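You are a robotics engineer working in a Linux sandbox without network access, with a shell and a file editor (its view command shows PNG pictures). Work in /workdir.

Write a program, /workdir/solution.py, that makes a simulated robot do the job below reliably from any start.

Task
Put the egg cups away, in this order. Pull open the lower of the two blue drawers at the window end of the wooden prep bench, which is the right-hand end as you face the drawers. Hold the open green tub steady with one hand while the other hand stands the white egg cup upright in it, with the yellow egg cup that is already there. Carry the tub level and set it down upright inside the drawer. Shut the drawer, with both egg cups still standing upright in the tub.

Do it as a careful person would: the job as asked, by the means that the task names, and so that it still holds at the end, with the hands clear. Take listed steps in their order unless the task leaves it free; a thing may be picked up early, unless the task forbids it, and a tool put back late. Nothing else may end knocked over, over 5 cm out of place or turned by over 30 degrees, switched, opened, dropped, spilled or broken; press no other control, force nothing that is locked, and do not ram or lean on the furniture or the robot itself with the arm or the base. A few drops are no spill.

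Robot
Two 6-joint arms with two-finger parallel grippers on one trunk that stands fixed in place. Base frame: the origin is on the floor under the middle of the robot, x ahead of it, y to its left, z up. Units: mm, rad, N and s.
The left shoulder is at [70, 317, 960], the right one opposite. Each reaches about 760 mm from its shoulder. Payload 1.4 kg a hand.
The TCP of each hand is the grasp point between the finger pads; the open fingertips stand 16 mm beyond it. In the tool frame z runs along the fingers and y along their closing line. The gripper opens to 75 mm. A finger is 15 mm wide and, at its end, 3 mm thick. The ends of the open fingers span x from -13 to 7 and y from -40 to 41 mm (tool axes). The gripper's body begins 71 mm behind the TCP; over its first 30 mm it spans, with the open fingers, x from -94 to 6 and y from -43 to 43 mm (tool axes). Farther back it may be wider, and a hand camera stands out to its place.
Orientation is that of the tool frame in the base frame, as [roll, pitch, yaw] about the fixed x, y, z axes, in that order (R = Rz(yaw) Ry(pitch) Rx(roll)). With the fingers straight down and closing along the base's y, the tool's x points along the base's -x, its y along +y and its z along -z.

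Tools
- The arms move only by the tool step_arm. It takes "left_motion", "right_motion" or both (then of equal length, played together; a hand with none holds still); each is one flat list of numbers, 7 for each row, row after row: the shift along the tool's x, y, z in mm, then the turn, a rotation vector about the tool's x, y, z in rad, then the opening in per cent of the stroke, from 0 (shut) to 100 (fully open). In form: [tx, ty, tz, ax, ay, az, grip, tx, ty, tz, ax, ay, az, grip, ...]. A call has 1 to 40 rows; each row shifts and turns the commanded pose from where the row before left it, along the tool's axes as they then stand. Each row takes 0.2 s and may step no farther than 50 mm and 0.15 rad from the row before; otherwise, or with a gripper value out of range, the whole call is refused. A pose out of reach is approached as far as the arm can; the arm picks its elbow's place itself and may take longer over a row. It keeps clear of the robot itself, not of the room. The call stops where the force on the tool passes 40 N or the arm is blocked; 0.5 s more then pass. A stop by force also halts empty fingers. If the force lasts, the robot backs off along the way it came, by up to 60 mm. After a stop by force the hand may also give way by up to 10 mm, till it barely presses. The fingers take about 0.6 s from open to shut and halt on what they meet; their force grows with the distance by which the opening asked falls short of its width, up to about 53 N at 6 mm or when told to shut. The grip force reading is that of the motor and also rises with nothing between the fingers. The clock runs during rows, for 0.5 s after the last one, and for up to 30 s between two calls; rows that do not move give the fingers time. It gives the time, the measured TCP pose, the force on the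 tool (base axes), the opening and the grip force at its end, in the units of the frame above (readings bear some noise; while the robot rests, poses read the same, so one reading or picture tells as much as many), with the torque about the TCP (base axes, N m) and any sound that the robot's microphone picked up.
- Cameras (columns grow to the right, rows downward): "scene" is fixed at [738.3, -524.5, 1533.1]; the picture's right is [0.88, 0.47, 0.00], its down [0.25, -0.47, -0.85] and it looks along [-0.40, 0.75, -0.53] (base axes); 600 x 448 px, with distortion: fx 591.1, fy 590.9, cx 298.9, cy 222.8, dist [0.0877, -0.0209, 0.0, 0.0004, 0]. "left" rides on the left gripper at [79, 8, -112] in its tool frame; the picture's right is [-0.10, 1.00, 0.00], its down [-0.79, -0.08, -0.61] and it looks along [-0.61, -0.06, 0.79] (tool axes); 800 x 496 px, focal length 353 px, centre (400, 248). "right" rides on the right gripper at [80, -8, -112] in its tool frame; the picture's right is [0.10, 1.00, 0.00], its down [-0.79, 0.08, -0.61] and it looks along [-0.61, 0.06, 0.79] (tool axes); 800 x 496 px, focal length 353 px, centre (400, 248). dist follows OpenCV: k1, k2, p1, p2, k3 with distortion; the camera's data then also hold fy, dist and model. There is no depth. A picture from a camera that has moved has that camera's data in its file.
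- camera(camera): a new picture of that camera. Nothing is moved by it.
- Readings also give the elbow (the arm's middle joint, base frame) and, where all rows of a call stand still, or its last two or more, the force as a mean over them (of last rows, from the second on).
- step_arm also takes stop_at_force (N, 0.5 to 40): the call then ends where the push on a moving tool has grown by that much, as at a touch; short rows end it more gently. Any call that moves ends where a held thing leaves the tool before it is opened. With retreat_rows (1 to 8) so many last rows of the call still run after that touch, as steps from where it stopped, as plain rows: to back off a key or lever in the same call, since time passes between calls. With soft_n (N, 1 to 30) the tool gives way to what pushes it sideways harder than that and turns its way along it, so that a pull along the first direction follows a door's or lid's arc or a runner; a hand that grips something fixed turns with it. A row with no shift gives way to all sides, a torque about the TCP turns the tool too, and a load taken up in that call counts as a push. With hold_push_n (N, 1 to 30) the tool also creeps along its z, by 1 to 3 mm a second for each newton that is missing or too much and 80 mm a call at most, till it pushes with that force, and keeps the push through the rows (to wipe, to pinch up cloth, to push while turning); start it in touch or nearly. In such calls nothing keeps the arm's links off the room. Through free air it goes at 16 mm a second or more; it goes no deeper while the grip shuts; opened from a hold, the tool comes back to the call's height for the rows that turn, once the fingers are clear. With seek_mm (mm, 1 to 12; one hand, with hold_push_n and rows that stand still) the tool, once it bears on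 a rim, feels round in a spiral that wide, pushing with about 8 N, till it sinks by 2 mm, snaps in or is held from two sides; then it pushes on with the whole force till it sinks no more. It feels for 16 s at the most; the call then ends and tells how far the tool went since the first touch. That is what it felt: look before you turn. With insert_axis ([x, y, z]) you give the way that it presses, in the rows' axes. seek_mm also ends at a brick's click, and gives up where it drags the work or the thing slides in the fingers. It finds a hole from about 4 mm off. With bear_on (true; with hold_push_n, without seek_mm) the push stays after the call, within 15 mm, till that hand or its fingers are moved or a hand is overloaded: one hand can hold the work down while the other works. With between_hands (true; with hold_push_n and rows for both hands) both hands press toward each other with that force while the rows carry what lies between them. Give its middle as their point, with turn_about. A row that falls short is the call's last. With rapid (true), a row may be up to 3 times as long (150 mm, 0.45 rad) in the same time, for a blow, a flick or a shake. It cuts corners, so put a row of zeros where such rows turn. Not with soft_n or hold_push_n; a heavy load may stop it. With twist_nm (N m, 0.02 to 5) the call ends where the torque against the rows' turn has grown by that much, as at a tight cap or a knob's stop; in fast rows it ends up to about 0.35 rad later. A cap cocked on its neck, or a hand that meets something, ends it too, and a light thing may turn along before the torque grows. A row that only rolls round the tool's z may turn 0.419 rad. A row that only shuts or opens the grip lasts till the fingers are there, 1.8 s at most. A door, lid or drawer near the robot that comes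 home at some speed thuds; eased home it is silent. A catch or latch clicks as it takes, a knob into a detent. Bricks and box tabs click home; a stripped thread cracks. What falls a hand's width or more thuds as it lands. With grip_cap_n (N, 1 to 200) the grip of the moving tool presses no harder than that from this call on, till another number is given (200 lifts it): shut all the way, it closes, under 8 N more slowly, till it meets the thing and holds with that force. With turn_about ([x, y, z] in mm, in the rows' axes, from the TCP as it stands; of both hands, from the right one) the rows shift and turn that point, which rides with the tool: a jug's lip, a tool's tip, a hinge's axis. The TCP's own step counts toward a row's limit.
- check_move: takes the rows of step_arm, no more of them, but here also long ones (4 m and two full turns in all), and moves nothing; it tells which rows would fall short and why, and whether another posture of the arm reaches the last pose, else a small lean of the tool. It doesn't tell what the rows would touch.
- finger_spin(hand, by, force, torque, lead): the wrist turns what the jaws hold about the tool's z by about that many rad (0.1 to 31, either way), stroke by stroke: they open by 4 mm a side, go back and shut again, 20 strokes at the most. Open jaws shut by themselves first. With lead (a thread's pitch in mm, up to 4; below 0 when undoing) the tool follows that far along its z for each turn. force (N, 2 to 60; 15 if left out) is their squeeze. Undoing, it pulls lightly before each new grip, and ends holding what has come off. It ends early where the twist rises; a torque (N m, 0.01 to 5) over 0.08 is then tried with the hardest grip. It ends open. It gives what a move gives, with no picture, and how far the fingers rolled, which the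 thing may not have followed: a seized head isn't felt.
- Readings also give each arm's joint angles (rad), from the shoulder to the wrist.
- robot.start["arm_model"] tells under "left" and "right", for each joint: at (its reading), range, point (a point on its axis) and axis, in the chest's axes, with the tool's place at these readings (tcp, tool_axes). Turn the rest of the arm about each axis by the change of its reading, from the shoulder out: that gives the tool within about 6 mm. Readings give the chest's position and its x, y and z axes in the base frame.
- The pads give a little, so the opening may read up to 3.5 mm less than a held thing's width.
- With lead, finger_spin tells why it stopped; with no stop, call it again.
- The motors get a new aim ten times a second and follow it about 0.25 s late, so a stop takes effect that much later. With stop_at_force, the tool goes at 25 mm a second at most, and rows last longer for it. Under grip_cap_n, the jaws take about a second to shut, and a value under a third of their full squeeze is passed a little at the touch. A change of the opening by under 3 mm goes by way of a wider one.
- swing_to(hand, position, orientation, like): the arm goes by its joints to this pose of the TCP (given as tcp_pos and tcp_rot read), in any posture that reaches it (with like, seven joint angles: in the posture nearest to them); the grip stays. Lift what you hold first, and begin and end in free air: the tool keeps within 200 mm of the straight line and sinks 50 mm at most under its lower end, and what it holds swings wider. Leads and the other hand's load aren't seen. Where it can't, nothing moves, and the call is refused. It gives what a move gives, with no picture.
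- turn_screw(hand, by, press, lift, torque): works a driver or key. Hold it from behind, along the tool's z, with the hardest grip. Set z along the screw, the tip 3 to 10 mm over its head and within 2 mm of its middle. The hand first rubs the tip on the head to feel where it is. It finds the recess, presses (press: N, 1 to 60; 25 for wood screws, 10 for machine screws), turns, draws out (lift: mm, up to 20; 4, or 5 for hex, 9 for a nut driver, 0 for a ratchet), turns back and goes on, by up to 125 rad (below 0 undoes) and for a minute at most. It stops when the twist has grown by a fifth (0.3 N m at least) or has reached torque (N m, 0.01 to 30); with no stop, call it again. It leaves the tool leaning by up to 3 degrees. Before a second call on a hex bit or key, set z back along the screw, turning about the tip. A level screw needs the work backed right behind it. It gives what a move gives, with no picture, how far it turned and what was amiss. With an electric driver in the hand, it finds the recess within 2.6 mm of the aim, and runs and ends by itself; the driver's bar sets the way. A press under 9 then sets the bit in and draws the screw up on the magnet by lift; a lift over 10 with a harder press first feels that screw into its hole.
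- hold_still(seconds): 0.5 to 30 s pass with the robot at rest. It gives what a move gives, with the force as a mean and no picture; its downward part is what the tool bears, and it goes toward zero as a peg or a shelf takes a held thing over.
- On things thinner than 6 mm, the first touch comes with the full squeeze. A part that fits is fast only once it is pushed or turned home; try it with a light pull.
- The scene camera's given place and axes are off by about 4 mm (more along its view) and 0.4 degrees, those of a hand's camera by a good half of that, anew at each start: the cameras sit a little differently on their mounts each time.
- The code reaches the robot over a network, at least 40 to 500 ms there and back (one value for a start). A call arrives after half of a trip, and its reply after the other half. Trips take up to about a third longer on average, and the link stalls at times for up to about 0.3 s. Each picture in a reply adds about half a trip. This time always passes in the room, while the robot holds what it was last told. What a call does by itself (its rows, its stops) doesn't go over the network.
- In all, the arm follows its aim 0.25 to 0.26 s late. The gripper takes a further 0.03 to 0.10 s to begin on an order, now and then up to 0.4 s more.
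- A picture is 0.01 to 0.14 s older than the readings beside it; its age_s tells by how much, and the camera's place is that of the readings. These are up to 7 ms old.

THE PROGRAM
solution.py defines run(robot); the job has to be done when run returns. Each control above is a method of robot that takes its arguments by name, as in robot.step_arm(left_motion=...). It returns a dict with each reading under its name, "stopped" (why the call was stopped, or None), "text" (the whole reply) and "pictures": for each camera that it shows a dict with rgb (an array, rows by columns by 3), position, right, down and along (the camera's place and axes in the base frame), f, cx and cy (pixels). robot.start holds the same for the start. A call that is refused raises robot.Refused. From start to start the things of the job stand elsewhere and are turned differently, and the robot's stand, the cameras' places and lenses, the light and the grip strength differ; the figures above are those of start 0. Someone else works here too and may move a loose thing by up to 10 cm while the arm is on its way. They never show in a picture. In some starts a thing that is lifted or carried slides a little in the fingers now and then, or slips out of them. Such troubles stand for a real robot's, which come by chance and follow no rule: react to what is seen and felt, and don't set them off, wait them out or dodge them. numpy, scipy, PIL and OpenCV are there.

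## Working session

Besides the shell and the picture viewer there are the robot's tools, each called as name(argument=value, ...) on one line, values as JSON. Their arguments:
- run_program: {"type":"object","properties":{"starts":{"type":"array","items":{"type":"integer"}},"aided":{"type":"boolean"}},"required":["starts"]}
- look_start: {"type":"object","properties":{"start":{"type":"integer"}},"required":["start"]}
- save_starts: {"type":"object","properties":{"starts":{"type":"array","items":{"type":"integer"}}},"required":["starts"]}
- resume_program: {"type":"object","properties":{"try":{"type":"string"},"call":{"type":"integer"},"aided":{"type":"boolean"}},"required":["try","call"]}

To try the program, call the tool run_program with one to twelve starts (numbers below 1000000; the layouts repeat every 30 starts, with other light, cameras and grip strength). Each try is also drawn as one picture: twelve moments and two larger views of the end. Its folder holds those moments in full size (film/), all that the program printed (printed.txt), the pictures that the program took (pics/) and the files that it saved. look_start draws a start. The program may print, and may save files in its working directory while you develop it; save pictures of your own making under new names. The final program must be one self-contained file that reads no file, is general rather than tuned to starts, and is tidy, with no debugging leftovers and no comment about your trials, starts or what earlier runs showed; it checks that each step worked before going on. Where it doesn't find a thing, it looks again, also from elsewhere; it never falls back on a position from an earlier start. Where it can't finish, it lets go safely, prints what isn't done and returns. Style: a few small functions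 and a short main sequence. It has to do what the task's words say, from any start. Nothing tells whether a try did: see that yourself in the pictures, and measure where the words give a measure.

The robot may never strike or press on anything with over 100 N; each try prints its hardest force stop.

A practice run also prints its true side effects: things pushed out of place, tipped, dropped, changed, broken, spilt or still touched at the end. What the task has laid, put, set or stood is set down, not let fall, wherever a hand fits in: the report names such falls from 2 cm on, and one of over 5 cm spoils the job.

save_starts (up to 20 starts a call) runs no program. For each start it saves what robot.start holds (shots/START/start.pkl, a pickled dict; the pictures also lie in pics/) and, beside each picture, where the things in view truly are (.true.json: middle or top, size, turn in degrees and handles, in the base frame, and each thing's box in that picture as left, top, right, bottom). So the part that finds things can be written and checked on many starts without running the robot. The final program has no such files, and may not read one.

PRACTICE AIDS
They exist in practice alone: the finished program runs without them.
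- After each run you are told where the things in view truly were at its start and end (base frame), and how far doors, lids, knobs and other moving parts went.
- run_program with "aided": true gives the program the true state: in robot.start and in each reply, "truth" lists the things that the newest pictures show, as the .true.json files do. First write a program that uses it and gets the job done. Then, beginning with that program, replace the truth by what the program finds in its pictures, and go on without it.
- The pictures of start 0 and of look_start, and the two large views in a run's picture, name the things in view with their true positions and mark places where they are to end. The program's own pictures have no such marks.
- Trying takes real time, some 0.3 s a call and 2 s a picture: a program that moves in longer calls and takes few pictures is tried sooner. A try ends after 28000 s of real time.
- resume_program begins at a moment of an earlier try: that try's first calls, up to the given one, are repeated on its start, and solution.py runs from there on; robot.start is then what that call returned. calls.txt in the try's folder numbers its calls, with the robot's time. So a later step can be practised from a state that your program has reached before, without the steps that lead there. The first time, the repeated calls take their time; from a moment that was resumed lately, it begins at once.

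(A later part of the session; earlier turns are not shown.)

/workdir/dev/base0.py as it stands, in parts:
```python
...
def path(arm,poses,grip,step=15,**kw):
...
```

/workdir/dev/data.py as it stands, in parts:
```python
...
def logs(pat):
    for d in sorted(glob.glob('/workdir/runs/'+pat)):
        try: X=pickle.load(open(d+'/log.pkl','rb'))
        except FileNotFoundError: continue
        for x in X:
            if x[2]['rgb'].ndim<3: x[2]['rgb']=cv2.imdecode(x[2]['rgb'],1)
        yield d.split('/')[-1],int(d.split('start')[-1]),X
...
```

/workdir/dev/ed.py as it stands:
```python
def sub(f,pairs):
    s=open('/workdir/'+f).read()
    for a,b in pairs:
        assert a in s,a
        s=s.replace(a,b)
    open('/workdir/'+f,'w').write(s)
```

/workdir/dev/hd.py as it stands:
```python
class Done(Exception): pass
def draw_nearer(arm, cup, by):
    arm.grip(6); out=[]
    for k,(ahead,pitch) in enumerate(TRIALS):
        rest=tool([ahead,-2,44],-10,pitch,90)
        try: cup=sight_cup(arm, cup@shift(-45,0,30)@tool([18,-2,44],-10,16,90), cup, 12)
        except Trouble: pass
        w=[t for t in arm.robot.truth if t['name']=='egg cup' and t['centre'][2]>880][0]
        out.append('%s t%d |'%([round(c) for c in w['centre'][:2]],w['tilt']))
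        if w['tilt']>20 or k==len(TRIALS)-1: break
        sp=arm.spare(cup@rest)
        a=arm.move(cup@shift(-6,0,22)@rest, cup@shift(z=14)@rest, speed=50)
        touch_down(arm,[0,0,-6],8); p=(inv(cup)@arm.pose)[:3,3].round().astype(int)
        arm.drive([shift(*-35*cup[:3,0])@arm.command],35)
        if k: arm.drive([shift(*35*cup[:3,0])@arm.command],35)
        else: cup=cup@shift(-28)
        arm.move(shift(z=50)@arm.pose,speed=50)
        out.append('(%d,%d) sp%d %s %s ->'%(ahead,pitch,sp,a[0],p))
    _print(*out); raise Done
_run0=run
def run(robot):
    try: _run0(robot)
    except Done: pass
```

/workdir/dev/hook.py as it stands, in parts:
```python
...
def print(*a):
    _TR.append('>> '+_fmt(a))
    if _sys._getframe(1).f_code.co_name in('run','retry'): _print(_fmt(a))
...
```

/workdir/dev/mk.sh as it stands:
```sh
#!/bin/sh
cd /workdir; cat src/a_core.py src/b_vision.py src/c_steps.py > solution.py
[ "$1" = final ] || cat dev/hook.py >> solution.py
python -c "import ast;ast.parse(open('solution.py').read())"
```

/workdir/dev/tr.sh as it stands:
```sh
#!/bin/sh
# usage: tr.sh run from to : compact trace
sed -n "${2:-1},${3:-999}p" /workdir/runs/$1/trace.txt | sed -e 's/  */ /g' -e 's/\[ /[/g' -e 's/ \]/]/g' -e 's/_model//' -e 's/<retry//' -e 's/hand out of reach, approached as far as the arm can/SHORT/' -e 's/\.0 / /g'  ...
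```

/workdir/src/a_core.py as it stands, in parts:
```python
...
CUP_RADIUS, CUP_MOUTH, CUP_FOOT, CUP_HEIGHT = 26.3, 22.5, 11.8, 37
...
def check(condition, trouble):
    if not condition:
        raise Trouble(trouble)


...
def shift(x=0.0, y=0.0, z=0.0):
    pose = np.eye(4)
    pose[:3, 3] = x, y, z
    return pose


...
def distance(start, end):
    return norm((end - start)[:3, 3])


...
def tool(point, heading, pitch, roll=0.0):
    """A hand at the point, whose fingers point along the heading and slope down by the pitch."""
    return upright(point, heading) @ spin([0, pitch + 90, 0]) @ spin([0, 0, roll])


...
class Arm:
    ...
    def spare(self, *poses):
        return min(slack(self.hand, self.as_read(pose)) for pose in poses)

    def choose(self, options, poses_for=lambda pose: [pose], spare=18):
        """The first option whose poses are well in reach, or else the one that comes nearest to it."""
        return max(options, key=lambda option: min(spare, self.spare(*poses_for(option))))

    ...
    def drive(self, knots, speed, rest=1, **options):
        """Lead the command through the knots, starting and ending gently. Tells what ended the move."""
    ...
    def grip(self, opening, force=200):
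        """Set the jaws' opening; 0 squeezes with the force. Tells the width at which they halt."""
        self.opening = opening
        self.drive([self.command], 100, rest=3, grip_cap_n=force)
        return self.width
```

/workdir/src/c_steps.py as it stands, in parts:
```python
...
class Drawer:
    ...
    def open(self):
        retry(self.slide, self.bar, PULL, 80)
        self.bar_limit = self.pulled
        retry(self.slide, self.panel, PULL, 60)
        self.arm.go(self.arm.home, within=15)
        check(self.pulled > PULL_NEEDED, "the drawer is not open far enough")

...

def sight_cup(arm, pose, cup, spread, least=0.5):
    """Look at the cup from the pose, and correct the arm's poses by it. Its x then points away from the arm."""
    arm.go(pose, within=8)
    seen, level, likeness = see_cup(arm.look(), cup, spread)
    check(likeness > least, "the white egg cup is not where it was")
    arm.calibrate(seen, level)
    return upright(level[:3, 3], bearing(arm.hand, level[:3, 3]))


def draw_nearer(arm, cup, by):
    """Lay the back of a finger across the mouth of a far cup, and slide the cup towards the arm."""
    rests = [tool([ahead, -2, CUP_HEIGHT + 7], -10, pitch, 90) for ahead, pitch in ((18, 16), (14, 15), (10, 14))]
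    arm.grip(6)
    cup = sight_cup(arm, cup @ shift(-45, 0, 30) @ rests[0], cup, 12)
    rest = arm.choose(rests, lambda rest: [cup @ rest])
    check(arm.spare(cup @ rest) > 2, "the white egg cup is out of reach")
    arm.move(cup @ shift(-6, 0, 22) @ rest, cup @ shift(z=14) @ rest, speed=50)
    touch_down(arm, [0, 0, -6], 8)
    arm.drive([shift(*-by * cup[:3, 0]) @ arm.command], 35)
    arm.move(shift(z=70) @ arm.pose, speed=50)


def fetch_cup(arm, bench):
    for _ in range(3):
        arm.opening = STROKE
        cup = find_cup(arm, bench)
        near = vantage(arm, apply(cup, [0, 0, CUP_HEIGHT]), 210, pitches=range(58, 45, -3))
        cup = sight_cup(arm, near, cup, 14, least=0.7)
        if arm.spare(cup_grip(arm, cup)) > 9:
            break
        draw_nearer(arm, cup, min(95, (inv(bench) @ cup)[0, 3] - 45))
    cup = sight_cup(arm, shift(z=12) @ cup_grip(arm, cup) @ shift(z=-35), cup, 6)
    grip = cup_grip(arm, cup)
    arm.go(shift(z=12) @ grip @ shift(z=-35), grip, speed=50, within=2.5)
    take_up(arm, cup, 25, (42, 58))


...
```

run_program(starts=[171,201,231,261], aided=true)

```text
start 171: the program ran to its end; ended at 141 s after 73 calls; force stops 0; side effects: ramekin tipped; pod tub is still touched; picture: runs/038_start171/film.png
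truly, at the start (base frame, mm): fourth lower bench drawer from the left middle [762.0, -101.0, 619.0], slid to 0.0 (shut 0.0, open 405.0); egg cup middle [764.0, 63.0, 898.0], turned 165.0 degrees; laundry pod tub middle [620.0, -80.0, 907.0], turned 90.0 degrees; pod tub top [620.0, -80.0, 884.0], turned 90.0 degrees; egg cup middle [635.0, -105.0, 902.0], turned 90.0 degrees; third upper bench drawer from the left middle [763.0, 333.0, 754.0], slid to 0.0 (shut 0.0, open 405.0); fourth upper bench drawer from the left middle [763.0, -101.0, 754.0], slid to 0.0 (shut 0.0, open 405.0)
truly, at the end (base frame, mm): fourth lower bench drawer from the left middle [405.0, -101.0, 619.0], slid to 356.8 (shut 0.0, open 405.0); egg cup middle [748.0, 66.0, 900.0], turned 153.0 degrees; laundry pod tub middle [412.0, 0.0, 840.0], turned 130.0 degrees; pod tub top [412.0, 0.0, 817.0], turned 130.0 degrees; fourth lower bench drawer from the left top [461.0, -101.0, 598.0], turned -90.0 degrees; egg cup middle [440.0, -9.0, 835.0], turned 130.0 degrees; egg middle [855.0, 97.0, 913.0], turned -82.0 degrees; water measure middle [860.0, 6.0, 918.0], turned 90.0 degrees; egg middle [855.0, 167.0, 913.0], turned -84.0 degrees; egg middle [910.0, 97.0, 913.0], turned -86.0 degrees; egg tray middle [910.0, 130.0, 888.0], turned 90.0 degrees; egg middle [909.0, 167.0, 913.0], turned -75.0 degrees; egg middle [964.0, 97.0, 913.0], turned -71.0 degrees; egg middle [964.0, 167.0, 913.0], turned -71.0 degrees; fourth upper bench drawer from the left middle [763.0, -101.0, 754.0], slid to 0.0 (shut 0.0, open 405.0); orange half middle [892.0, 308.0, 911.0], turned 90.0 degrees
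truly, parts that move: fourth lower bench drawer from the left slides from 0 (shut) to 405 (open) mm: 0 at the start, 0 to 356.8 on the way, 356.8 at the end; third upper bench drawer from the left slides from 0 (shut) to 405 (open) mm: 0 at the start, 0 to 0 on the way, 0 at the end; fourth upper bench drawer from the left slides from 0 (shut) to 405 (open) mm: 0 at the start, 0 to 0 on the way, 0 at the end
[764, 63] t0 | (18,12) sp10 d [21  0 51] -> [740, 72] t0 | (14,12) sp39 d [15 -3 49] -> [748, 66] t60 |

start 201: the program ran to its end; ended at 165 s after 86 calls; force stops 0; side effects: ramekin tipped; pod tub is still touched; picture: runs/038_start201/film.png
truly, at the start (base frame, mm): fourth lower bench drawer from the left middle [762.0, -101.0, 619.0], slid to 0.0 (shut 0.0, open 405.0); egg cup middle [764.0, 63.0, 898.0], turned 165.0 degrees; laundry pod tub middle [620.0, -80.0, 907.0], turned 90.0 degrees; pod tub top [620.0, -80.0, 884.0], turned 90.0 degrees; egg cup middle [635.0, -105.0, 902.0], turned 90.0 degrees; third upper bench drawer from the left middle [763.0, 333.0, 754.0], slid to 0.0 (shut 0.0, open 405.0); fourth upper bench drawer from the left middle [763.0, -101.0, 754.0], slid to 0.0 (shut 0.0, open 405.0)
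truly, at the end (base frame, mm): fourth lower bench drawer from the left middle [413.0, -101.0, 619.0], slid to 349.5 (shut 0.0, open 405.0); egg cup middle [756.0, 61.0, 900.0], turned 169.0 degrees; laundry pod tub middle [411.0, 3.0, 837.0], turned 130.0 degrees; egg middle [855.0, 97.0, 913.0], turned -82.0 degrees; egg middle [855.0, 167.0, 913.0], turned -84.0 degrees; water measure middle [860.0, 6.0, 918.0], turned 90.0 degrees; egg middle [910.0, 97.0, 913.0], turned -86.0 degrees; egg tray middle [910.0, 130.0, 888.0], turned 90.0 degrees; egg middle [909.0, 167.0, 913.0], turned -75.0 degrees; egg middle [964.0, 97.0, 913.0], turned -71.0 degrees; egg middle [964.0, 167.0, 913.0], turned -71.0 degrees; fourth upper bench drawer from the left middle [763.0, -101.0, 754.0], slid to 0.0 (shut 0.0, open 405.0); orange half middle [892.0, 308.0, 911.0], turned 90.0 degrees; small plate middle [915.0, -140.0, 889.0], turned 90.0 degrees; third upper bench drawer from the left middle [763.0, 333.0, 754.0], slid to 0.0 (shut 0.0, open 405.0); small board middle [930.0, 360.0, 887.0], turned 90.0 degrees
truly, parts that move: fourth lower bench drawer from the left slides from 0 (shut) to 405 (open) mm: 0 at the start, 0 to 349.5 on the way, 349.5 at the end; third upper bench drawer from the left slides from 0 (shut) to 405 (open) mm: 0 at the start, 0 to 0 on the way, 0 at the end; fourth upper bench drawer from the left slides from 0 (shut) to 405 (open) mm: 0 at the start, 0 to 0 on the way, 0 at the end
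[764, 63] t0 | (18,12) sp8 d [19 -1 52] -> [741, 71] t0 | (14,12) sp37 d [14 -1 50] -> [739, 71] t0 | (10,12) sp42 d [11 -4 50] -> [756, 61] t60 |

start 231: the program ran to its end; ended at 159 s after 70 calls; force stops 0; side effects: ramekin tipped; pod tub is still touched; picture: runs/038_start231/film.png
truly, at the start (base frame, mm): fourth lower bench drawer from the left middle [762.0, -101.0, 619.0], slid to 0.0 (shut 0.0, open 405.0); egg cup middle [764.0, 63.0, 898.0], turned 165.0 degrees; laundry pod tub middle [620.0, -80.0, 907.0], turned 90.0 degrees; egg cup middle [635.0, -105.0, 902.0], turned 90.0 degrees; third upper bench drawer from the left middle [763.0, 333.0, 754.0], slid to 0.0 (shut 0.0, open 405.0); fourth upper bench drawer from the left middle [763.0, -101.0, 754.0], slid to 0.0 (shut 0.0, open 405.0)
truly, at the end (base frame, mm): fourth lower bench drawer from the left middle [408.0, -101.0, 619.0], slid to 354.6 (shut 0.0, open 405.0); egg cup middle [761.0, 66.0, 900.0], turned 127.0 degrees; laundry pod tub middle [414.0, 2.0, 838.0], turned 131.0 degrees; pod tub top [414.0, 2.0, 815.0], turned 131.0 degrees; fourth lower bench drawer from the left top [463.0, -101.0, 598.0], turned -90.0 degrees; egg cup middle [442.0, -8.0, 833.0], turned 131.0 degrees; egg middle [855.0, 97.0, 913.0], turned -82.0 degrees; water measure middle [860.0, 6.0, 918.0], turned 90.0 degrees; egg middle [855.0, 167.0, 913.0], turned -84.0 degrees; egg middle [910.0, 97.0, 913.0], turned -86.0 degrees; egg tray middle [910.0, 130.0, 888.0], turned 90.0 degrees; egg middle [909.0, 167.0, 913.0], turned -75.0 degrees; egg middle [964.0, 97.0, 913.0], turned -71.0 degrees; egg middle [964.0, 167.0, 913.0], turned -71.0 degrees; fourth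 upper bench drawer from the left middle [763.0, -101.0, 754.0], slid to 0.0 (shut 0.0, open 405.0); orange half middle [892.0, 308.0, 911.0], turned 90.0 degrees
truly, parts that move: fourth lower bench drawer from the left slides from 0 (shut) to 405 (open) mm: 0 at the start, 0 to 354.6 on the way, 354.6 at the end; third upper bench drawer from the left slides from 0 (shut) to 405 (open) mm: 0 at the start, 0 to 0 on the way, 0 at the end; fourth upper bench drawer from the left slides from 0 (shut) to 405 (open) mm: 0 at the start, 0 to 0 on the way, 0 at the end
[764, 63] t0 | (18,12) sp8 d [22 -1 51] -> [740, 72] t0 | (14,12) sp37 d [13 -4 49] -> [761, 66] t57 |

start 261: the program ran to its end; ended at 211 s after 96 calls; force stops 0; side effects: ramekin tipped; pod tub is still touched; picture: runs/038_start261/film.png
truly, at the start (base frame, mm): fourth lower bench drawer from the left middle [762.0, -101.0, 619.0], slid to 0.0 (shut 0.0, open 405.0); egg cup middle [764.0, 63.0, 898.0], turned 165.0 degrees; laundry pod tub middle [620.0, -80.0, 907.0], turned 90.0 degrees; pod tub top [620.0, -80.0, 884.0], turned 90.0 degrees; egg cup middle [635.0, -105.0, 902.0], turned 90.0 degrees; third upper bench drawer from the left middle [763.0, 333.0, 754.0], slid to 0.0 (shut 0.0, open 405.0); fourth upper bench drawer from the left middle [763.0, -101.0, 754.0], slid to 0.0 (shut 0.0, open 405.0)
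truly, at the end (base frame, mm): fourth lower bench drawer from the left middle [415.0, -101.0, 619.0], slid to 347.3 (shut 0.0, open 405.0); egg cup middle [765.0, 64.0, 900.0], turned 151.0 degrees; laundry pod tub middle [411.0, 2.0, 837.0], turned 130.0 degrees; egg cup middle [439.0, -7.0, 832.0], turned 130.0 degrees; egg middle [855.0, 97.0, 913.0], turned -82.0 degrees; water measure middle [860.0, 6.0, 918.0], turned 90.0 degrees; egg middle [855.0, 167.0, 913.0], turned -84.0 degrees; egg middle [910.0, 97.0, 913.0], turned -86.0 degrees; egg tray middle [910.0, 130.0, 888.0], turned 90.0 degrees; egg middle [909.0, 167.0, 913.0], turned -75.0 degrees; egg middle [964.0, 97.0, 913.0], turned -71.0 degrees; egg middle [964.0, 167.0, 913.0], turned -71.0 degrees; fourth upper bench drawer from the left middle [763.0, -101.0, 754.0], slid to 0.0 (shut 0.0, open 405.0); orange half middle [892.0, 308.0, 911.0], turned 90.0 degrees; small plate middle [915.0, -140.0, 889.0], turned 90.0 degrees; third upper bench drawer from the left middle [763.0, 333.0, 754.0], slid to 0.0 (shut 0.0, open 405.0)
truly, parts that move: fourth lower bench drawer from the left slides from 0 (shut) to 405 (open) mm: 0 at the start, 0 to 347.3 on the way, 347.3 at the end; third upper bench drawer from the left slides from 0 (shut) to 405 (open) mm: 0 at the start, 0 to 0 on the way, 0 at the end; fourth upper bench drawer from the left slides from 0 (shut) to 405 (open) mm: 0 at the start, 0 to 0 on the way, 0 at the end
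[764, 63] t0 | (18,12) sp7 d [21 -2 54] -> [741, 72] t0 | (14,12) sp36 d [15 -2 52] -> [740, 72] t0 | (10,12) sp41 d [10 -3 51] -> [758, 72] t0 | (6,12) sp28 d [ 7 -4 50] -> [765, 64] t57 |
```

```bash
cd /workdir && python - <<'E'
import sys; sys.path[:0]=['dev']
from ed import sub
sub('dev/hd.py',[('''        if k: arm.drive([shift(*35*cup[:3,0])@arm.command],35)
        else: cup=cup@shift(-28)
''','''        cup=cup@shift(-28)
''')])
E
(cat src/a_core.py src/b_vision.py src/c_steps.py dev/hd.py; echo "TRIALS=[(24,10),(28,10),(20,10),(16,10),(12,10),(8,10),(0,0)]"; cat dev/hook.py) > solution.py
```

```text
(no output)
```

run_program(starts=[171,231,291], aided=true)

```text
start 171: the program ran to its end; ended at 183 s after 103 calls; force stops 0; side effects: ramekin tipped; pod tub is still touched; picture: runs/039_start171/film.png
truly, at the start (base frame, mm): fourth lower bench drawer from the left middle [762.0, -101.0, 619.0], slid to 0.0 (shut 0.0, open 405.0); egg cup middle [764.0, 63.0, 898.0], turned 165.0 degrees; laundry pod tub middle [620.0, -80.0, 907.0], turned 90.0 degrees; pod tub top [620.0, -80.0, 884.0], turned 90.0 degrees; egg cup middle [635.0, -105.0, 902.0], turned 90.0 degrees; third upper bench drawer from the left middle [763.0, 333.0, 754.0], slid to 0.0 (shut 0.0, open 405.0); fourth upper bench drawer from the left middle [763.0, -101.0, 754.0], slid to 0.0 (shut 0.0, open 405.0)
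truly, at the end (base frame, mm): fourth lower bench drawer from the left middle [405.0, -101.0, 619.0], slid to 357.1 (shut 0.0, open 405.0); egg cup middle [658.0, 106.0, 900.0], turned 140.0 degrees; laundry pod tub middle [409.0, -1.0, 836.0], turned 131.0 degrees; pod tub top [409.0, -1.0, 813.0], turned 131.0 degrees; fourth lower bench drawer from the left top [461.0, -101.0, 598.0], turned -90.0 degrees; egg cup middle [437.0, -11.0, 831.0], turned 131.0 degrees; egg middle [855.0, 97.0, 913.0], turned -82.0 degrees; egg middle [855.0, 167.0, 913.0], turned -84.0 degrees; water measure middle [860.0, 6.0, 918.0], turned 90.0 degrees; egg middle [910.0, 97.0, 913.0], turned -86.0 degrees; egg middle [909.0, 167.0, 913.0], turned -75.0 degrees; egg tray middle [910.0, 130.0, 888.0], turned 90.0 degrees; fourth upper bench drawer from the left middle [763.0, -101.0, 754.0], slid to 0.0 (shut 0.0, open 405.0); third upper bench drawer from the left middle [763.0, 333.0, 754.0], slid to 0.0 (shut 0.0, open 405.0); orange half middle [892.0, 308.0, 911.0], turned 90.0 degrees; egg middle [964.0, 97.0, 913.0], turned -71.0 degrees
truly, parts that move: fourth lower bench drawer from the left slides from 0 (shut) to 405 (open) mm: 0 at the start, 0 to 357.1 on the way, 357.1 at the end; third upper bench drawer from the left slides from 0 (shut) to 405 (open) mm: 0 at the start, 0 to 0 on the way, 0 at the end; fourth upper bench drawer from the left slides from 0 (shut) to 405 (open) mm: 0 at the start, 0 to 0 on the way, 0 at the end
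[764, 63] t0 | (24,10) sp5 d [28 -3 53] -> [744, 70] t0 | (28,10) sp23 d [28 -2 54] -> [721, 77] t0 | (20,10) sp55 d [20 -4 52] -> [697, 86] t0 | (16,10) sp84 d [16 -5 49] -> [673, 95] t0 | (12,10) sp90 d [11 -3 48] -> [658, 106] t60 |

start 231: the program ran to its end; ended at 209 s after 98 calls; force stops 0; side effects: ramekin tipped; pod tub is still touched; picture: runs/039_start231/film.png
truly, at the start (base frame, mm): fourth lower bench drawer from the left middle [762.0, -101.0, 619.0], slid to 0.0 (shut 0.0, open 405.0); egg cup middle [764.0, 63.0, 898.0], turned 165.0 degrees; laundry pod tub middle [620.0, -80.0, 907.0], turned 90.0 degrees; egg cup middle [635.0, -105.0, 902.0], turned 90.0 degrees; third upper bench drawer from the left middle [763.0, 333.0, 754.0], slid to 0.0 (shut 0.0, open 405.0); fourth upper bench drawer from the left middle [763.0, -101.0, 754.0], slid to 0.0 (shut 0.0, open 405.0)
truly, at the end (base frame, mm): fourth lower bench drawer from the left middle [406.0, -101.0, 619.0], slid to 356.3 (shut 0.0, open 405.0); egg cup middle [658.0, 109.0, 900.0], turned 138.0 degrees; laundry pod tub middle [415.0, 2.0, 837.0], turned 131.0 degrees; pod tub top [415.0, 2.0, 814.0], turned 131.0 degrees; fourth lower bench drawer from the left top [462.0, -101.0, 598.0], turned -90.0 degrees; egg cup middle [443.0, -8.0, 832.0], turned 131.0 degrees; egg middle [855.0, 97.0, 913.0], turned -82.0 degrees; egg middle [855.0, 167.0, 913.0], turned -84.0 degrees; water measure middle [860.0, 6.0, 918.0], turned 90.0 degrees; egg middle [910.0, 97.0, 913.0], turned -86.0 degrees; egg middle [909.0, 167.0, 913.0], turned -75.0 degrees; fourth upper bench drawer from the left middle [763.0, -101.0, 754.0], slid to 0.0 (shut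 0.0, open 405.0); egg tray middle [910.0, 130.0, 888.0], turned 90.0 degrees; third upper bench drawer from the left middle [763.0, 333.0, 754.0], slid to 0.0 (shut 0.0, open 405.0); orange half middle [892.0, 308.0, 911.0], turned 90.0 degrees; egg middle [964.0, 97.0, 913.0], turned -71.0 degrees
truly, parts that move: fourth lower bench drawer from the left slides from 0 (shut) to 405 (open) mm: 0 at the start, 0 to 356.3 on the way, 356.3 at the end; third upper bench drawer from the left slides from 0 (shut) to 405 (open) mm: 0 at the start, 0 to 0 on the way, 0 at the end; fourth upper bench drawer from the left slides from 0 (shut) to 405 (open) mm: 0 at the start, 0 to 0 on the way, 0 at the end
[764, 63] t0 | (24,10) sp3 d [27 -1 58] -> [739, 71] t0 | (28,10) sp25 d [29 -3 55] -> [718, 78] t0 | (20,10) sp56 d [20 -3 53] -> [695, 88] t0 | (16,10) sp85 d [13 -4 51] -> [673, 96] t0 | (12,10) sp91 d [10 -3 50] -> [658, 109] t60 |

start 291: the program ran to its end; ended at 183 s after 97 calls; force stops 0; side effects: ramekin tipped; pod tub is still touched; picture: runs/039_start291/film.png
truly, at the start (base frame, mm): fourth lower bench drawer from the left middle [762.0, -101.0, 619.0], slid to 0.0 (shut 0.0, open 405.0); egg cup middle [764.0, 63.0, 898.0], turned 165.0 degrees; laundry pod tub middle [620.0, -80.0, 907.0], turned 90.0 degrees; pod tub top [620.0, -80.0, 884.0], turned 90.0 degrees; egg cup middle [635.0, -105.0, 902.0], turned 90.0 degrees; third upper bench drawer from the left middle [763.0, 333.0, 754.0], slid to 0.0 (shut 0.0, open 405.0); fourth upper bench drawer from the left middle [763.0, -101.0, 754.0], slid to 0.0 (shut 0.0, open 405.0)
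truly, at the end (base frame, mm): fourth lower bench drawer from the left middle [407.0, -101.0, 619.0], slid to 355.2 (shut 0.0, open 405.0); egg cup middle [630.0, 114.0, 900.0], turned 126.0 degrees; laundry pod tub middle [412.0, -1.0, 835.0], turned 130.0 degrees; pod tub top [413.0, 0.0, 811.0], turned 130.0 degrees; fourth lower bench drawer from the left top [463.0, -101.0, 598.0], turned -90.0 degrees; egg cup middle [435.0, -4.0, 830.0], turned 129.0 degrees; egg middle [855.0, 97.0, 913.0], turned -82.0 degrees; egg middle [855.0, 167.0, 913.0], turned -84.0 degrees; water measure middle [860.0, 6.0, 918.0], turned 90.0 degrees; egg middle [910.0, 97.0, 913.0], turned -86.0 degrees; egg middle [909.0, 167.0, 913.0], turned -75.0 degrees; egg tray middle [910.0, 130.0, 888.0], turned 90.0 degrees; fourth upper bench drawer from the left middle [763.0, -101.0, 754.0], slid to 0.0 (shut 0.0, open 405.0); third upper bench drawer from the left middle [763.0, 333.0, 754.0], slid to 0.0 (shut 0.0, open 405.0); orange half middle [892.0, 308.0, 911.0], turned 90.0 degrees; egg middle [964.0, 97.0, 913.0], turned -71.0 degrees
truly, parts that move: fourth lower bench drawer from the left slides from 0 (shut) to 405 (open) mm: 0 at the start, 0 to 355.2 on the way, 355.2 at the end; third upper bench drawer from the left slides from 0 (shut) to 405 (open) mm: 0 at the start, 0 to 0 on the way, 0 at the end; fourth upper bench drawer from the left slides from 0 (shut) to 405 (open) mm: 0 at the start, 0 to 0 on the way, 0 at the end
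[764, 63] t0 | (24,10) sp4 d [27 -2 59] -> [739, 72] t0 | (28,10) sp27 d [28 -1 54] -> [719, 79] t0 | (20,10) sp57 d [19 -4 53] -> [696, 87] t0 | (16,10) sp85 d [15 -3 52] -> [672, 96] t0 | (12,10) sp90 d [10 -4 50] -> [630, 114] t57 |
```

```bash
cd /workdir && python - <<'E'
import sys; sys.path[:0]=['dev']
from ed import sub
sub('src/c_steps.py',[
('''    """Lay the back of a finger across the mouth of a far cup, and slide the cup towards the arm."""
    rests = [tool([ahead, -2, CUP_HEIGHT + 7], -10, pitch, 90) for ahead, pitch in ((18, 16), (14, 15), (10, 14))]
    arm.grip(6)
    cup = sight_cup(arm, cup @ shift(-45, 0, 30) @ rests[0], cup, 12)
    rest = arm.choose(rests, lambda rest: [cup @ rest])
    check(arm.spare(cup @ rest) > 2, "the white egg cup is out of reach")
''','''    """Lay the back of a finger right across the mouth of a far cup, and slide the cup towards the arm."""
    lays = (25, 15), (24, 12), (24, 10), (21, 10), (18, 10)
    rests = [tool([ahead, -2, CUP_HEIGHT + 7], -10, pitch, 90) for ahead, pitch in lays]
    arm.grip(6)
    cup = sight_cup(arm, cup @ shift(-52, 0, 30) @ rests[0], cup, 12)
    rest = arm.choose(rests, lambda rest: [cup @ rest], spare=3)
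    check(arm.spare(cup @ rest) > -3, "the white egg cup is out of reach")
''')])
E
sh dev/mk.sh; cat > dev/z44.py <<'E'
import sys,re; sys.path[:0]=['/workdir/dev']
from data import *
for d,n,X in logs('014_start19'):
    print([(i,x[0][:12],['%.2f'%f[4][2] for f in x[3].get('fits',[])]) for i,x in enumerate(X) if i>16][:8])
E
python dev/z44.py; python dev/logm.py 3 0.6 '014_start19:17-19'
```

```text
[(17, '17:find_cup<', ['0.19', '0.18']), (18, '18:find_cup<', ['0.19', '0.19']), (19, '19:find_cup<', ['0.17', '0.17']), (20, '20:find_cup<', ['0.18', '0.45']), (21, '21:find_cup<', ['0.18', '0.18']), (22, '22:find_cup<', ['0.19', '0.19']), (23, '23:find_cup<', ['0.19', '0.19']), (24, '24:find_cup<', ['0.19', '0.18'])]
```

View /workdir/dev/m.png

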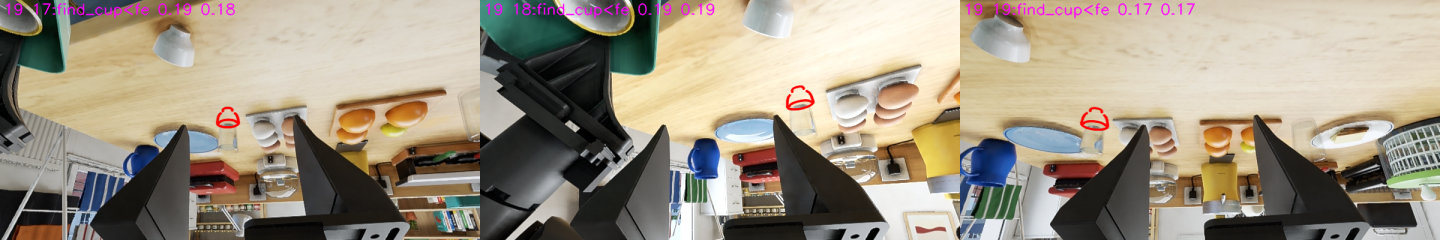

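```bash
cd /workdir && python dev/sum.py '037*' | grep -v start171 | sed -e 's/Trying again: the //g' -e 's/ L1\.[0-9]//g' -e 's/ t++//g' -e 's/ t9[0-9]//g' -e 's/ cy++//g' -e 's/; #[0-9]* click//' | cut -c1-260; sh dev/tr.sh 037_start178 1 999 150 | grep -B8 -A8 "Trying" | sed -e 's/lau\[[^]]*\] t[0-9]* y[0-9.]*//' | grep -v like | cut -c1-120
```

```text
037_start170 P288 F+5 P351 S-1 t89 S-0 t89 t88 c86 c70 c63 t84 t84 cy94 [-1 40 4] S-1 [15 -26 4] [-1 38 4] F+1 P238 F-5 b94 P0 | tilt 2 2 | #103 click
037_start172 P243 F+0 P302 S-1 S-2 t88 t87 c85 c61 c68 t78 t78 cy96 [4 42 4] t89 S1 [15 -27 4] [4 41 4] F+1 P206 F-4 b96 P0 | tilt 2 5 | #101 click
037_start173 P278 F-0 P342 S-3 S-3 t88 t88 c84 c81 c80 t76 t76 t87 t87 cy93 [1 40 4] S-3 [15 -23 4] [0 39 4] F-5 P231 F+2 b93 P0 | tilt 2 3 | #104 click
037_start174 P275 F+6 P343 S-0 t80 S-0 c86 c82 c81 t85 t84 t89 cy94 [-3 44 4] S-0 [15 -25 4] [-3 42 4] F+0 P222 F-4 b91 P0 | tilt 1 2 | #103 click
037_start175 P285 F+0 P344 t71 S-4 t89 S-4 t88 t86 c61 c68 c70 t80 t80 t87 t87 cy91 [-3 46 4] S-5 cy99 [-3 44 4] [15 -27 4] F-0 P226 F-3 b92 P0 | tilt 2 2 | #101 click
037_start176 P349 F-0 P384 t87 t89 S-1 S-1 S-1 t89 t89 c89 c78 c71 t82 t82 cy96 [1 42 4] S-1 cy95 [15 -25 4] [2 40 4] F-0 P289 F-10 b95 P0 | tilt 2 2 | #113 click
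037_start177 P248 F+3 P309 t78 t80 S-0 t88 S3 t89 c89 c85 c70 t77 t78 t89 t89 cy94 [-2 45 4] S2 [15 -27 4] [-2 42 4] F+5 P212 F-10 b94 P0 | tilt 2 2 | #101 click
037_start178 P289 F-2 P340 S0 t89 S-0 t89 t89 c81 c34 c49 L0.5 <<left hand has missed its grip>> t89 t89 c17 L0.0 c92 c57 c76 t83 t83 cy94 [-0 45 4] t82 S3 cy99 [-0 43 4] [15 -26 4] F+1 P234 F+1 b96 P0 | tilt 2 3 | #113 click
037_start179 P323 F+5 P371 S-0 t87 S5 c88 c81 c82 t80 t80 cy96 [-5 43 4] S5 [16 -26 4] [-5 41 4] F-0 P271 F-4 b92 P0 | tilt 2 2 | #99 click
037_start191 P364 F-3 P382 S-2 t89 S-2 S5 c88 c82 c76 t83 t83 t88 t88 cy76 [-4 50 4] S6 cy95 [16 -25 4] [-3 52 4] F-1 P307 F-7 b96 P0 | tilt 4 4 | #25 short:retry:(1 is at the shoulder); #110 short:retry:(1 is at the shoulder)
037_start221 P365 F-6 P379 t88 t88 t88 S-1 t87 S-1 S0 t88 t88 c77 c67 c72 t84 t84 t87 t87 cy84 [-4 51 4] S0 cy98 [15 -24 4] [-2 50 4] F+1 P305 F-5 b98 P0 | tilt 4 4 | #16 short:slide:(1 is at the shoulder); #27 short:retry:(1 is at the shoulder); #100 short:sl
 #49 112.2 l go<sight_cup<fetch_cup [622 171 951] w 74.7 
 #50 [pic 13 left] egg[586, 188, 898] t0 y-168  egg[446, -9, 833] t1 y128.0
 fit cup q 0.49 seen [605.7 185.8 865.7] head -12.5 lean 1.6 d [-21.7 11.6 -14.3]
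 #51 116.3 l go<fetch_cup<stand_cup [619 180 906] w 74.7 
 #52 117.5 l go<fetch_cup<stand_cup [621 179 902] w 74.7 
 #53 122.5 l grip<take_up<fetch_cup [625 178 904] w 0.1 
>> Trying again: the left hand has missed its grip
 #54 124.7 l grip<free [625 178 905] w 30.1 
 #55 129.3 l go<free [305 314 1024] w 30.1 
 #56 133 l go<stand_cup [356 50 932] w 74.6 
 #57 [pic 14 left] egg[577, 193, 898] t0 y-155  egg[445, -8, 832] t2 y128.0
 fit tub q 0.89 seen [415.3 -2.8 825.4] head 40.4 lean 1.1 d [0.1 -2.8 12.2]
 fit tub q 0.89 seen [415.3 -2.8 825.3] head 40.4 lean 1.1 d [0.1 -2.8 12.2]
 #58 137.5 l go<find_cup<fetch_cup [484 122 1083] w 74.6 
 #59 [pic 15 left] egg[577, 193, 898] t0 y-155  egg[445, -8, 832] t2 y128.0
```

```bash
cd /workdir && cat > dev/z45.py <<'E'
import sys,pickle,glob,collections,numpy as np
D=collections.defaultdict(list)
for d in [r for p in('01[7-9]','029','033','03[6-9]') for r in glob.glob('/workdir/runs/%s_*'%p)]:
    for x in pickle.load(open(d+'/log.pkl','rb')):
        if 'sight_cup' in x[0]:
            f=x[3]['fits'][0]
            if f[4][2]>0.25: D[f[2][0]].append((round(float(np.linalg.norm((f[4][0]-f[1])[:3,3]))),round(float(f[4][2]),2),d[-3:]))
for k,v in sorted(D.items()): print(k,len(v),sorted(v)[::-1][:10],np.median([a[0] for a in v]))
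E
python dev/z45.py
```

```text
6 69 [(28, 0.49, '178'), (22, 0.8, '164'), (19, 0.27, 't60'), (11, 0.59, 't60'), (9, 0.77, '155'), (8, 0.44, '120'), (6, 0.82, '167'), (6, 0.77, '131'), (6, 0.76, '191'), (6, 0.76, '133')] 3.0
12 46 [(18, 0.93, '261'), (18, 0.29, '201'), (16, 0.26, '291'), (15, 0.41, '261'), (14, 0.77, 't79'), (13, 0.58, '158'), (12, 0.6, '158'), (11, 0.7, '139'), (11, 0.63, '158'), (11, 0.52, '231')] 5.0
14 98 [(68, 0.45, '164'), (44, 0.38, '155'), (41, 0.27, '171'), (39, 0.42, 't60'), (31, 0.77, '171'), (24, 0.74, 't73'), (20, 0.73, 't60'), (20, 0.3, '171'), (18, 0.82, '100'), (17, 0.42, '171')] 8.0
```

```bash
cd /workdir && python - <<'E'
import sys; sys.path[:0]=['dev']
from ed import sub
sub('src/c_steps.py',[
('''def sight_cup(arm, pose, cup, spread, least=0.5):
    """Look at the cup from the pose, and correct the arm's poses by it. Its x then points away from the arm."""
''','''def sight_cup(arm, pose, cup, spread, leeway=16):
    """Look at the cup from the pose, and correct the arm's poses by it. Its x then points away from the arm.

    Within the leeway of where the cup is expected, a weaker likeness will do."""
'''),
('''    check(likeness > least, "the white egg cup is not where it was")''','''    check(likeness > (0.5 if distance(seen, cup) < leeway else 0.7), "the white egg cup is not where it was")'''),
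("cup = sight_cup(arm, near, cup, 14, least=0.7)","cup = sight_cup(arm, near, cup, 14, leeway=0)"),
])
E
sh dev/mk.sh
```

```text
(no output)
```

run_program(starts=[321,351,381,199,229,178,185,194], aided=true)

```text
start 321: the program ran to its end; ended at 288 s after 117 calls; force stops 0; side effects: none; picture: runs/040_start321/film.png
truly, at the start (base frame, mm): fourth lower bench drawer from the left middle [762.0, -101.0, 619.0], slid to 0.0 (shut 0.0, open 405.0); egg cup middle [764.0, 63.0, 898.0], turned 165.0 degrees; laundry pod tub middle [620.0, -80.0, 907.0], turned 90.0 degrees; pod tub top [620.0, -80.0, 884.0], turned 90.0 degrees; egg cup middle [635.0, -105.0, 902.0], turned 90.0 degrees; third upper bench drawer from the left middle [763.0, 333.0, 754.0], slid to 0.0 (shut 0.0, open 405.0); fourth upper bench drawer from the left middle [763.0, -101.0, 754.0], slid to 0.0 (shut 0.0, open 405.0)
truly, at the end (base frame, mm): fourth lower bench drawer from the left middle [762.0, -101.0, 619.0], slid to 0.2 (shut 0.0, open 405.0); egg cup middle [812.0, -77.0, 620.0], turned 102.0 degrees; laundry pod tub middle [814.0, -118.0, 625.0], turned 91.0 degrees
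truly, parts that move: fourth lower bench drawer from the left slides from 0 (shut) to 405 (open) mm: 0 at the start, 0 to 355.9 on the way, 0.2 at the end; third upper bench drawer from the left slides from 0 (shut) to 405 (open) mm: 0 at the start, 0 to 0 on the way, 0 at the end; fourth upper bench drawer from the left slides from 0 (shut) to 405 (open) mm: 0 at the start, 0 to 0 on the way, 0 at the end

start 351: the program ran to its end; ended at 263 s after 121 calls; force stops 0; side effects: none; picture: runs/040_start351/film.png
truly, at the start (base frame, mm): fourth lower bench drawer from the left middle [762.0, -101.0, 619.0], slid to 0.0 (shut 0.0, open 405.0); egg cup middle [764.0, 63.0, 898.0], turned 165.0 degrees; laundry pod tub middle [620.0, -80.0, 907.0], turned 90.0 degrees; egg cup middle [635.0, -105.0, 902.0], turned 90.0 degrees; third upper bench drawer from the left middle [763.0, 333.0, 754.0], slid to 0.0 (shut 0.0, open 405.0); fourth upper bench drawer from the left middle [763.0, -101.0, 754.0], slid to 0.0 (shut 0.0, open 405.0)
truly, at the end (base frame, mm): fourth lower bench drawer from the left middle [762.0, -101.0, 619.0], slid to 0.0 (shut 0.0, open 405.0); egg cup middle [808.0, -79.0, 620.0], turned 103.0 degrees; laundry pod tub middle [809.0, -119.0, 625.0], turned 91.0 degrees
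truly, parts that move: fourth lower bench drawer from the left slides from 0 (shut) to 405 (open) mm: 0 at the start, 0 to 345.8 on the way, 0 at the end; third upper bench drawer from the left slides from 0 (shut) to 405 (open) mm: 0 at the start, 0 to 0 on the way, 0 at the end; fourth upper bench drawer from the left slides from 0 (shut) to 405 (open) mm: 0 at the start, 0 to 0 on the way, 0 at the end

start 381: the program ran to its end; ended at 264 s after 121 calls; force stops 0; side effects: none; picture: runs/040_start381/film.png
truly, at the start (base frame, mm): fourth lower bench drawer from the left middle [762.0, -101.0, 619.0], slid to 0.0 (shut 0.0, open 405.0); egg cup middle [764.0, 63.0, 898.0], turned 165.0 degrees; laundry pod tub middle [620.0, -80.0, 907.0], turned 90.0 degrees; pod tub top [620.0, -80.0, 884.0], turned 90.0 degrees; egg cup middle [635.0, -105.0, 902.0], turned 90.0 degrees; third upper bench drawer from the left middle [763.0, 333.0, 754.0], slid to 0.0 (shut 0.0, open 405.0); fourth upper bench drawer from the left middle [763.0, -101.0, 754.0], slid to 0.0 (shut 0.0, open 405.0)
truly, at the end (base frame, mm): fourth lower bench drawer from the left middle [762.0, -101.0, 619.0], slid to 0.4 (shut 0.0, open 405.0); egg cup middle [808.0, -79.0, 620.0], turned 104.0 degrees; laundry pod tub middle [809.0, -117.0, 625.0], turned 91.0 degrees
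truly, parts that move: fourth lower bench drawer from the left slides from 0 (shut) to 405 (open) mm: 0 at the start, 0 to 351.8 on the way, 0.4 at the end; third upper bench drawer from the left slides from 0 (shut) to 405 (open) mm: 0 at the start, 0 to 0 on the way, 0 at the end; fourth upper bench drawer from the left slides from 0 (shut) to 405 (open) mm: 0 at the start, 0 to 0 on the way, 0 at the end

start 199: the program ran to its end; ended at 316 s after 119 calls; force stops 0; side effects: none; picture: runs/040_start199/film.png
truly, at the start (base frame, mm): fourth lower bench drawer from the left middle [762.0, -51.0, 619.0], slid to 0.0 (shut 0.0, open 405.0); egg cup middle [742.0, 108.0, 898.0], turned 15.0 degrees; laundry pod tub middle [620.0, -30.0, 907.0], turned 90.0 degrees; egg cup middle [635.0, -55.0, 902.0], turned 90.0 degrees; third upper bench drawer from the left middle [763.0, 383.0, 754.0], slid to 0.0 (shut 0.0, open 405.0)
truly, at the end (base frame, mm): fourth lower bench drawer from the left middle [762.0, -51.0, 619.0], slid to 0.1 (shut 0.0, open 405.0); egg cup middle [809.0, -24.0, 620.0], turned -48.0 degrees; laundry pod tub middle [812.0, -69.0, 625.0], turned 90.0 degrees
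truly, parts that move: fourth lower bench drawer from the left slides from 0 (shut) to 405 (open) mm: 0 at the start, 0 to 347.1 on the way, 0.1 at the end; third upper bench drawer from the left slides from 0 (shut) to 405 (open) mm: 0 at the start, 0 to 0 on the way, 0 at the end; fourth upper bench drawer from the left slides from 0 (shut) to 405 (open) mm: 0 at the start, 0 to 0 on the way, 0 at the end

start 229: the program ran to its end; ended at 279 s after 124 calls; force stops 0; side effects: none; picture: runs/040_start229/film.png
truly, at the start (base frame, mm): fourth lower bench drawer from the left middle [762.0, -51.0, 619.0], slid to 0.0 (shut 0.0, open 405.0); egg cup middle [742.0, 108.0, 898.0], turned 15.0 degrees; laundry pod tub middle [620.0, -30.0, 907.0], turned 90.0 degrees; pod tub top [620.0, -30.0, 884.0], turned 90.0 degrees; egg cup middle [635.0, -55.0, 902.0], turned 90.0 degrees; third upper bench drawer from the left middle [763.0, 383.0, 754.0], slid to 0.0 (shut 0.0, open 405.0)
truly, at the end (base frame, mm): fourth lower bench drawer from the left middle [762.0, -51.0, 619.0], slid to 0.1 (shut 0.0, open 405.0); egg cup middle [810.0, -25.0, 620.0], turned -47.0 degrees; laundry pod tub middle [814.0, -70.0, 625.0], turned 90.0 degrees
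truly, parts that move: fourth lower bench drawer from the left slides from 0 (shut) to 405 (open) mm: 0 at the start, 0 to 353.5 on the way, 0.1 at the end; third upper bench drawer from the left slides from 0 (shut) to 405 (open) mm: 0 at the start, 0 to 0 on the way, 0 at the end; fourth upper bench drawer from the left slides from 0 (shut) to 405 (open) mm: 0 at the start, 0 to 0 on the way, 0 at the end

start 178: the program ran to its end; ended at 260 s after 108 calls; force stops 0; side effects: none; picture: runs/040_start178/film.png
truly, at the start (base frame, mm): fourth lower bench drawer from the left middle [762.0, -151.0, 619.0], slid to 0.0 (shut 0.0, open 405.0); egg cup middle [638.0, 166.0, 898.0], turned -170.0 degrees; laundry pod tub middle [620.0, -130.0, 907.0], turned 90.0 degrees; pod tub top [620.0, -130.0, 884.0], turned 90.0 degrees; egg cup middle [635.0, -155.0, 902.0], turned 90.0 degrees; third upper bench drawer from the left middle [763.0, 283.0, 754.0], slid to 0.0 (shut 0.0, open 405.0); fourth upper bench drawer from the left middle [763.0, -151.0, 754.0], slid to 0.0 (shut 0.0, open 405.0)
truly, at the end (base frame, mm): fourth lower bench drawer from the left middle [762.0, -151.0, 619.0], slid to 0.2 (shut 0.0, open 405.0); egg cup middle [810.0, -129.0, 620.0], turned 124.0 degrees; laundry pod tub middle [808.0, -173.0, 625.0], turned 87.0 degrees
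truly, parts that move: fourth lower bench drawer from the left slides from 0 (shut) to 405 (open) mm: 0 at the start, 0 to 334.2 on the way, 0.2 at the end; third upper bench drawer from the left slides from 0 (shut) to 405 (open) mm: 0 at the start, 0 to 0 on the way, 0 at the end; fourth upper bench drawer from the left slides from 0 (shut) to 405 (open) mm: 0 at the start, 0 to 0 on the way, 0 at the end

start 185: the program ran to its end; ended at 264 s after 121 calls; force stops 0; side effects: none; picture: runs/040_start185/film.png
truly, at the start (base frame, mm): fourth lower bench drawer from the left middle [610.0, 467.0, 619.0], slid to 0.0 (shut 0.0, open 405.0); egg cup middle [447.0, 564.0, 898.0], turned 121.0 degrees; laundry pod tub middle [495.0, 382.0, 907.0], turned 135.0 degrees; pod tub top [495.0, 382.0, 884.0], turned 135.0 degrees; third upper bench drawer from the left middle [304.0, 775.0, 754.0], slid to 0.0 (shut 0.0, open 405.0); egg middle [486.0, 723.0, 913.0], turned -39.0 degrees; third lower bench drawer from the left middle [303.0, 774.0, 619.0], slid to -0.0 (shut 0.0, open 405.0); orange half middle [413.0, 849.0, 911.0], turned 135.0 degrees; egg middle [536.0, 673.0, 913.0], turned -37.0 degrees; egg cup middle [523.0, 375.0, 902.0], turned 135.0 degrees; orange half middle [344.0, 917.0, 911.0], turned 135.0 degrees; egg middle [525.0, 761.0, 913.0], turned -30.0 degrees; egg tray middle [552.0, 735.0, 888.0], turned 135.0 degrees; small board middle [403.0, 912.0, 887.0], turned 135.0 degrees; juice glass middle [247.0, 984.0, 928.0], turned 135.0 degrees
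truly, at the end (base frame, mm): fourth lower bench drawer from the left middle [610.0, 467.0, 619.0], slid to -0.0 (shut 0.0, open 405.0); water measure middle [604.0, 612.0, 918.0], turned 135.0 degrees; egg middle [536.0, 673.0, 913.0], turned -37.0 degrees; fourth upper bench drawer from the left middle [611.0, 468.0, 754.0], slid to 0.0 (shut 0.0, open 405.0); egg middle [486.0, 723.0, 913.0], turned -39.0 degrees
truly, parts that move: fourth lower bench drawer from the left slides from 0 (shut) to 405 (open) mm: 0 at the start, 0 to 363.3 on the way, -0 at the end; third upper bench drawer from the left slides from 0 (shut) to 405 (open) mm: 0 at the start, 0 to 0 on the way, 0 at the end; third lower bench drawer from the left slides from 0 (shut) to 405 (open) mm: -0 at the start, -0 to -0 on the way, -0 at the end; fourth upper bench drawer from the left slides from 0 (shut) to 405 (open) mm: 0 at the start, 0 to 0 on the way, 0 at the end

start 194: the program ran to its end; ended at 292 s after 124 calls; force stops 0; side effects: none; picture: runs/040_start194/film.png
truly, at the start (base frame, mm): fourth lower bench drawer from the left middle [575.0, 503.0, 619.0], slid to 0.0 (shut 0.0, open 405.0); egg cup middle [477.0, 556.0, 898.0], turned -39.0 degrees; laundry pod tub middle [460.0, 417.0, 907.0], turned 135.0 degrees; pod tub top [460.0, 417.0, 884.0], turned 135.0 degrees; third upper bench drawer from the left middle [268.0, 810.0, 754.0], slid to 0.0 (shut 0.0, open 405.0); egg cup middle [488.0, 410.0, 902.0], turned 135.0 degrees; egg middle [451.0, 758.0, 913.0], turned -39.0 degrees; egg middle [500.0, 708.0, 913.0], turned -37.0 degrees; third lower bench drawer from the left middle [268.0, 810.0, 619.0], slid to -0.0 (shut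 0.0, open 405.0); orange half middle [378.0, 884.0, 911.0], turned 135.0 degrees; egg middle [490.0, 797.0, 913.0], turned -30.0 degrees; water measure middle [569.0, 648.0, 918.0], turned 135.0 degrees; egg tray middle [516.0, 771.0, 888.0], turned 135.0 degrees; egg middle [539.0, 748.0, 913.0], turned -41.0 degrees; fourth upper bench drawer from the left middle [575.0, 503.0, 754.0], slid to 0.0 (shut 0.0, open 405.0); orange half middle [309.0, 952.0, 911.0], turned 135.0 degrees
truly, at the end (base frame, mm): fourth lower bench drawer from the left middle [575.0, 503.0, 619.0], slid to 0.0 (shut 0.0, open 405.0)
truly, parts that move: fourth lower bench drawer from the left slides from 0 (shut) to 405 (open) mm: 0 at the start, 0 to 320.9 on the way, 0 at the end; third upper bench drawer from the left slides from 0 (shut) to 405 (open) mm: 0 at the start, 0 to 0 on the way, 0 at the end; third lower bench drawer from the left slides from 0 (shut) to 405 (open) mm: -0 at the start, -0 to -0 on the way, -0 at the end; fourth upper bench drawer from the left slides from 0 (shut) to 405 (open) mm: 0 at the start, 0 to 0 on the way, 0 at the end
```

```bash
cd /workdir && python dev/sum.py '040*' | sed -e 's/Trying again: the //g' -e 's/ L1\.[0-9]//g' -e 's/ t++//g' -e 's/ t[89][0-9]//g' -e 's/ cy++//g' -e 's/; #[0-9]* click//' | cut -c1-230; python dev/z43.py | tail -5; grep -h "leant" runs/0{33,36,37,40}_*/trace.txt | cut -c1-150 | head
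```

```text
040_start178 P296 F-3 P342 S-0 t71 S-0 c74 c69 c69 cy94 [-0 44 4] S-1 [15 -25 4] [-0 43 4] F+0 P242 F+1 b94 P-0 | tilt 2 3 | #101 click
040_start185 P288 F+1 P359 t75 S-3 t79 S-0 S-0 c90 c85 c85 cy96 [-1 44 4] t68 S-3 [15 -26 4] [-0 42 4] F-1 P231 F-8 b96 P0 | tilt 2 2 | #115 click
040_start194 P230 F-1 P323 S-1 S2 S-4 c96 c88 c86 cy96 [-4 45 4] S-3 cy98 [13 -26 4] [-3 44 4] F-0 P206 F-4 b++ P0 | tilt 3 3 | #118 click
040_start199 P273 F+4 P354 S-0 S1 c89 c82 c76 L0.9 c86 c80 c81 cy96 [-2 46 4] S2 cy98 [-2 43 4] [15 -28 4] F+1 P226 F-6 b92 P0 | tilt 2 2 | #113 click
040_start229 P299 F+5 P363 S-2 S-2 c91 c85 c71 L0.8 c89 c83 c84 cy94 [-4 45 4] S0 [16 -27 4] [-4 43 4] F+2 P258 F-8 b96 P0 | tilt 2 2 | #118 click
040_start321 P273 F+5 P359 S-0 S5 c90 c87 c93 c86 c79 c71 L0.8 cy97 [-0 41 4] S21 [15 -28 4] [-0 38 4] F+1 P229 F-10 b94 P-0 | tilt 3 3 | #111 click
040_start351 P272 F+4 P347 S0 S0 c82 c80 c93 c87 c77 c73 L0.8 cy93 [-0 40 4] S0 [15 -27 4] [-0 37 4] F-0 P223 F-4 b93 P0 | tilt 2 2 | #115 click
040_start381 P283 F+5 P358 S-1 S-1 c82 c78 c90 c87 c76 c69 L0.6 cy91 [0 38 4] S-1 [15 -28 4] [-0 35 4] F+2 P241 F-12 b90 P0 | tilt 2 2 | #115 click
040 199 q0.76 spare [36, 42, 48] touch [27. -4. 40.] 4 end z 41.0 [742.0, 108.0] moved 92 0
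040 229 q0.71 spare [38, 44, 50] touch [26. -1. 40.] 4 end z 40.0 [742.0, 108.0] moved 92 0
040 321 q0.93 spare [5, 10, 15] touch [28. -3. 50.] 1 end z 47.0 [764.0, 63.0] moved 79 0
040 351 q0.93 spare [1, 6, 11] touch [24. -2. 53.] 3 end z 50.0 [764.0, 63.0] moved 79 0
040 381 q0.90 spare [-2, 3, 9] touch [21. -2. 53.] 4 end z 50.0 [764.0, 63.0] moved 79 0
```

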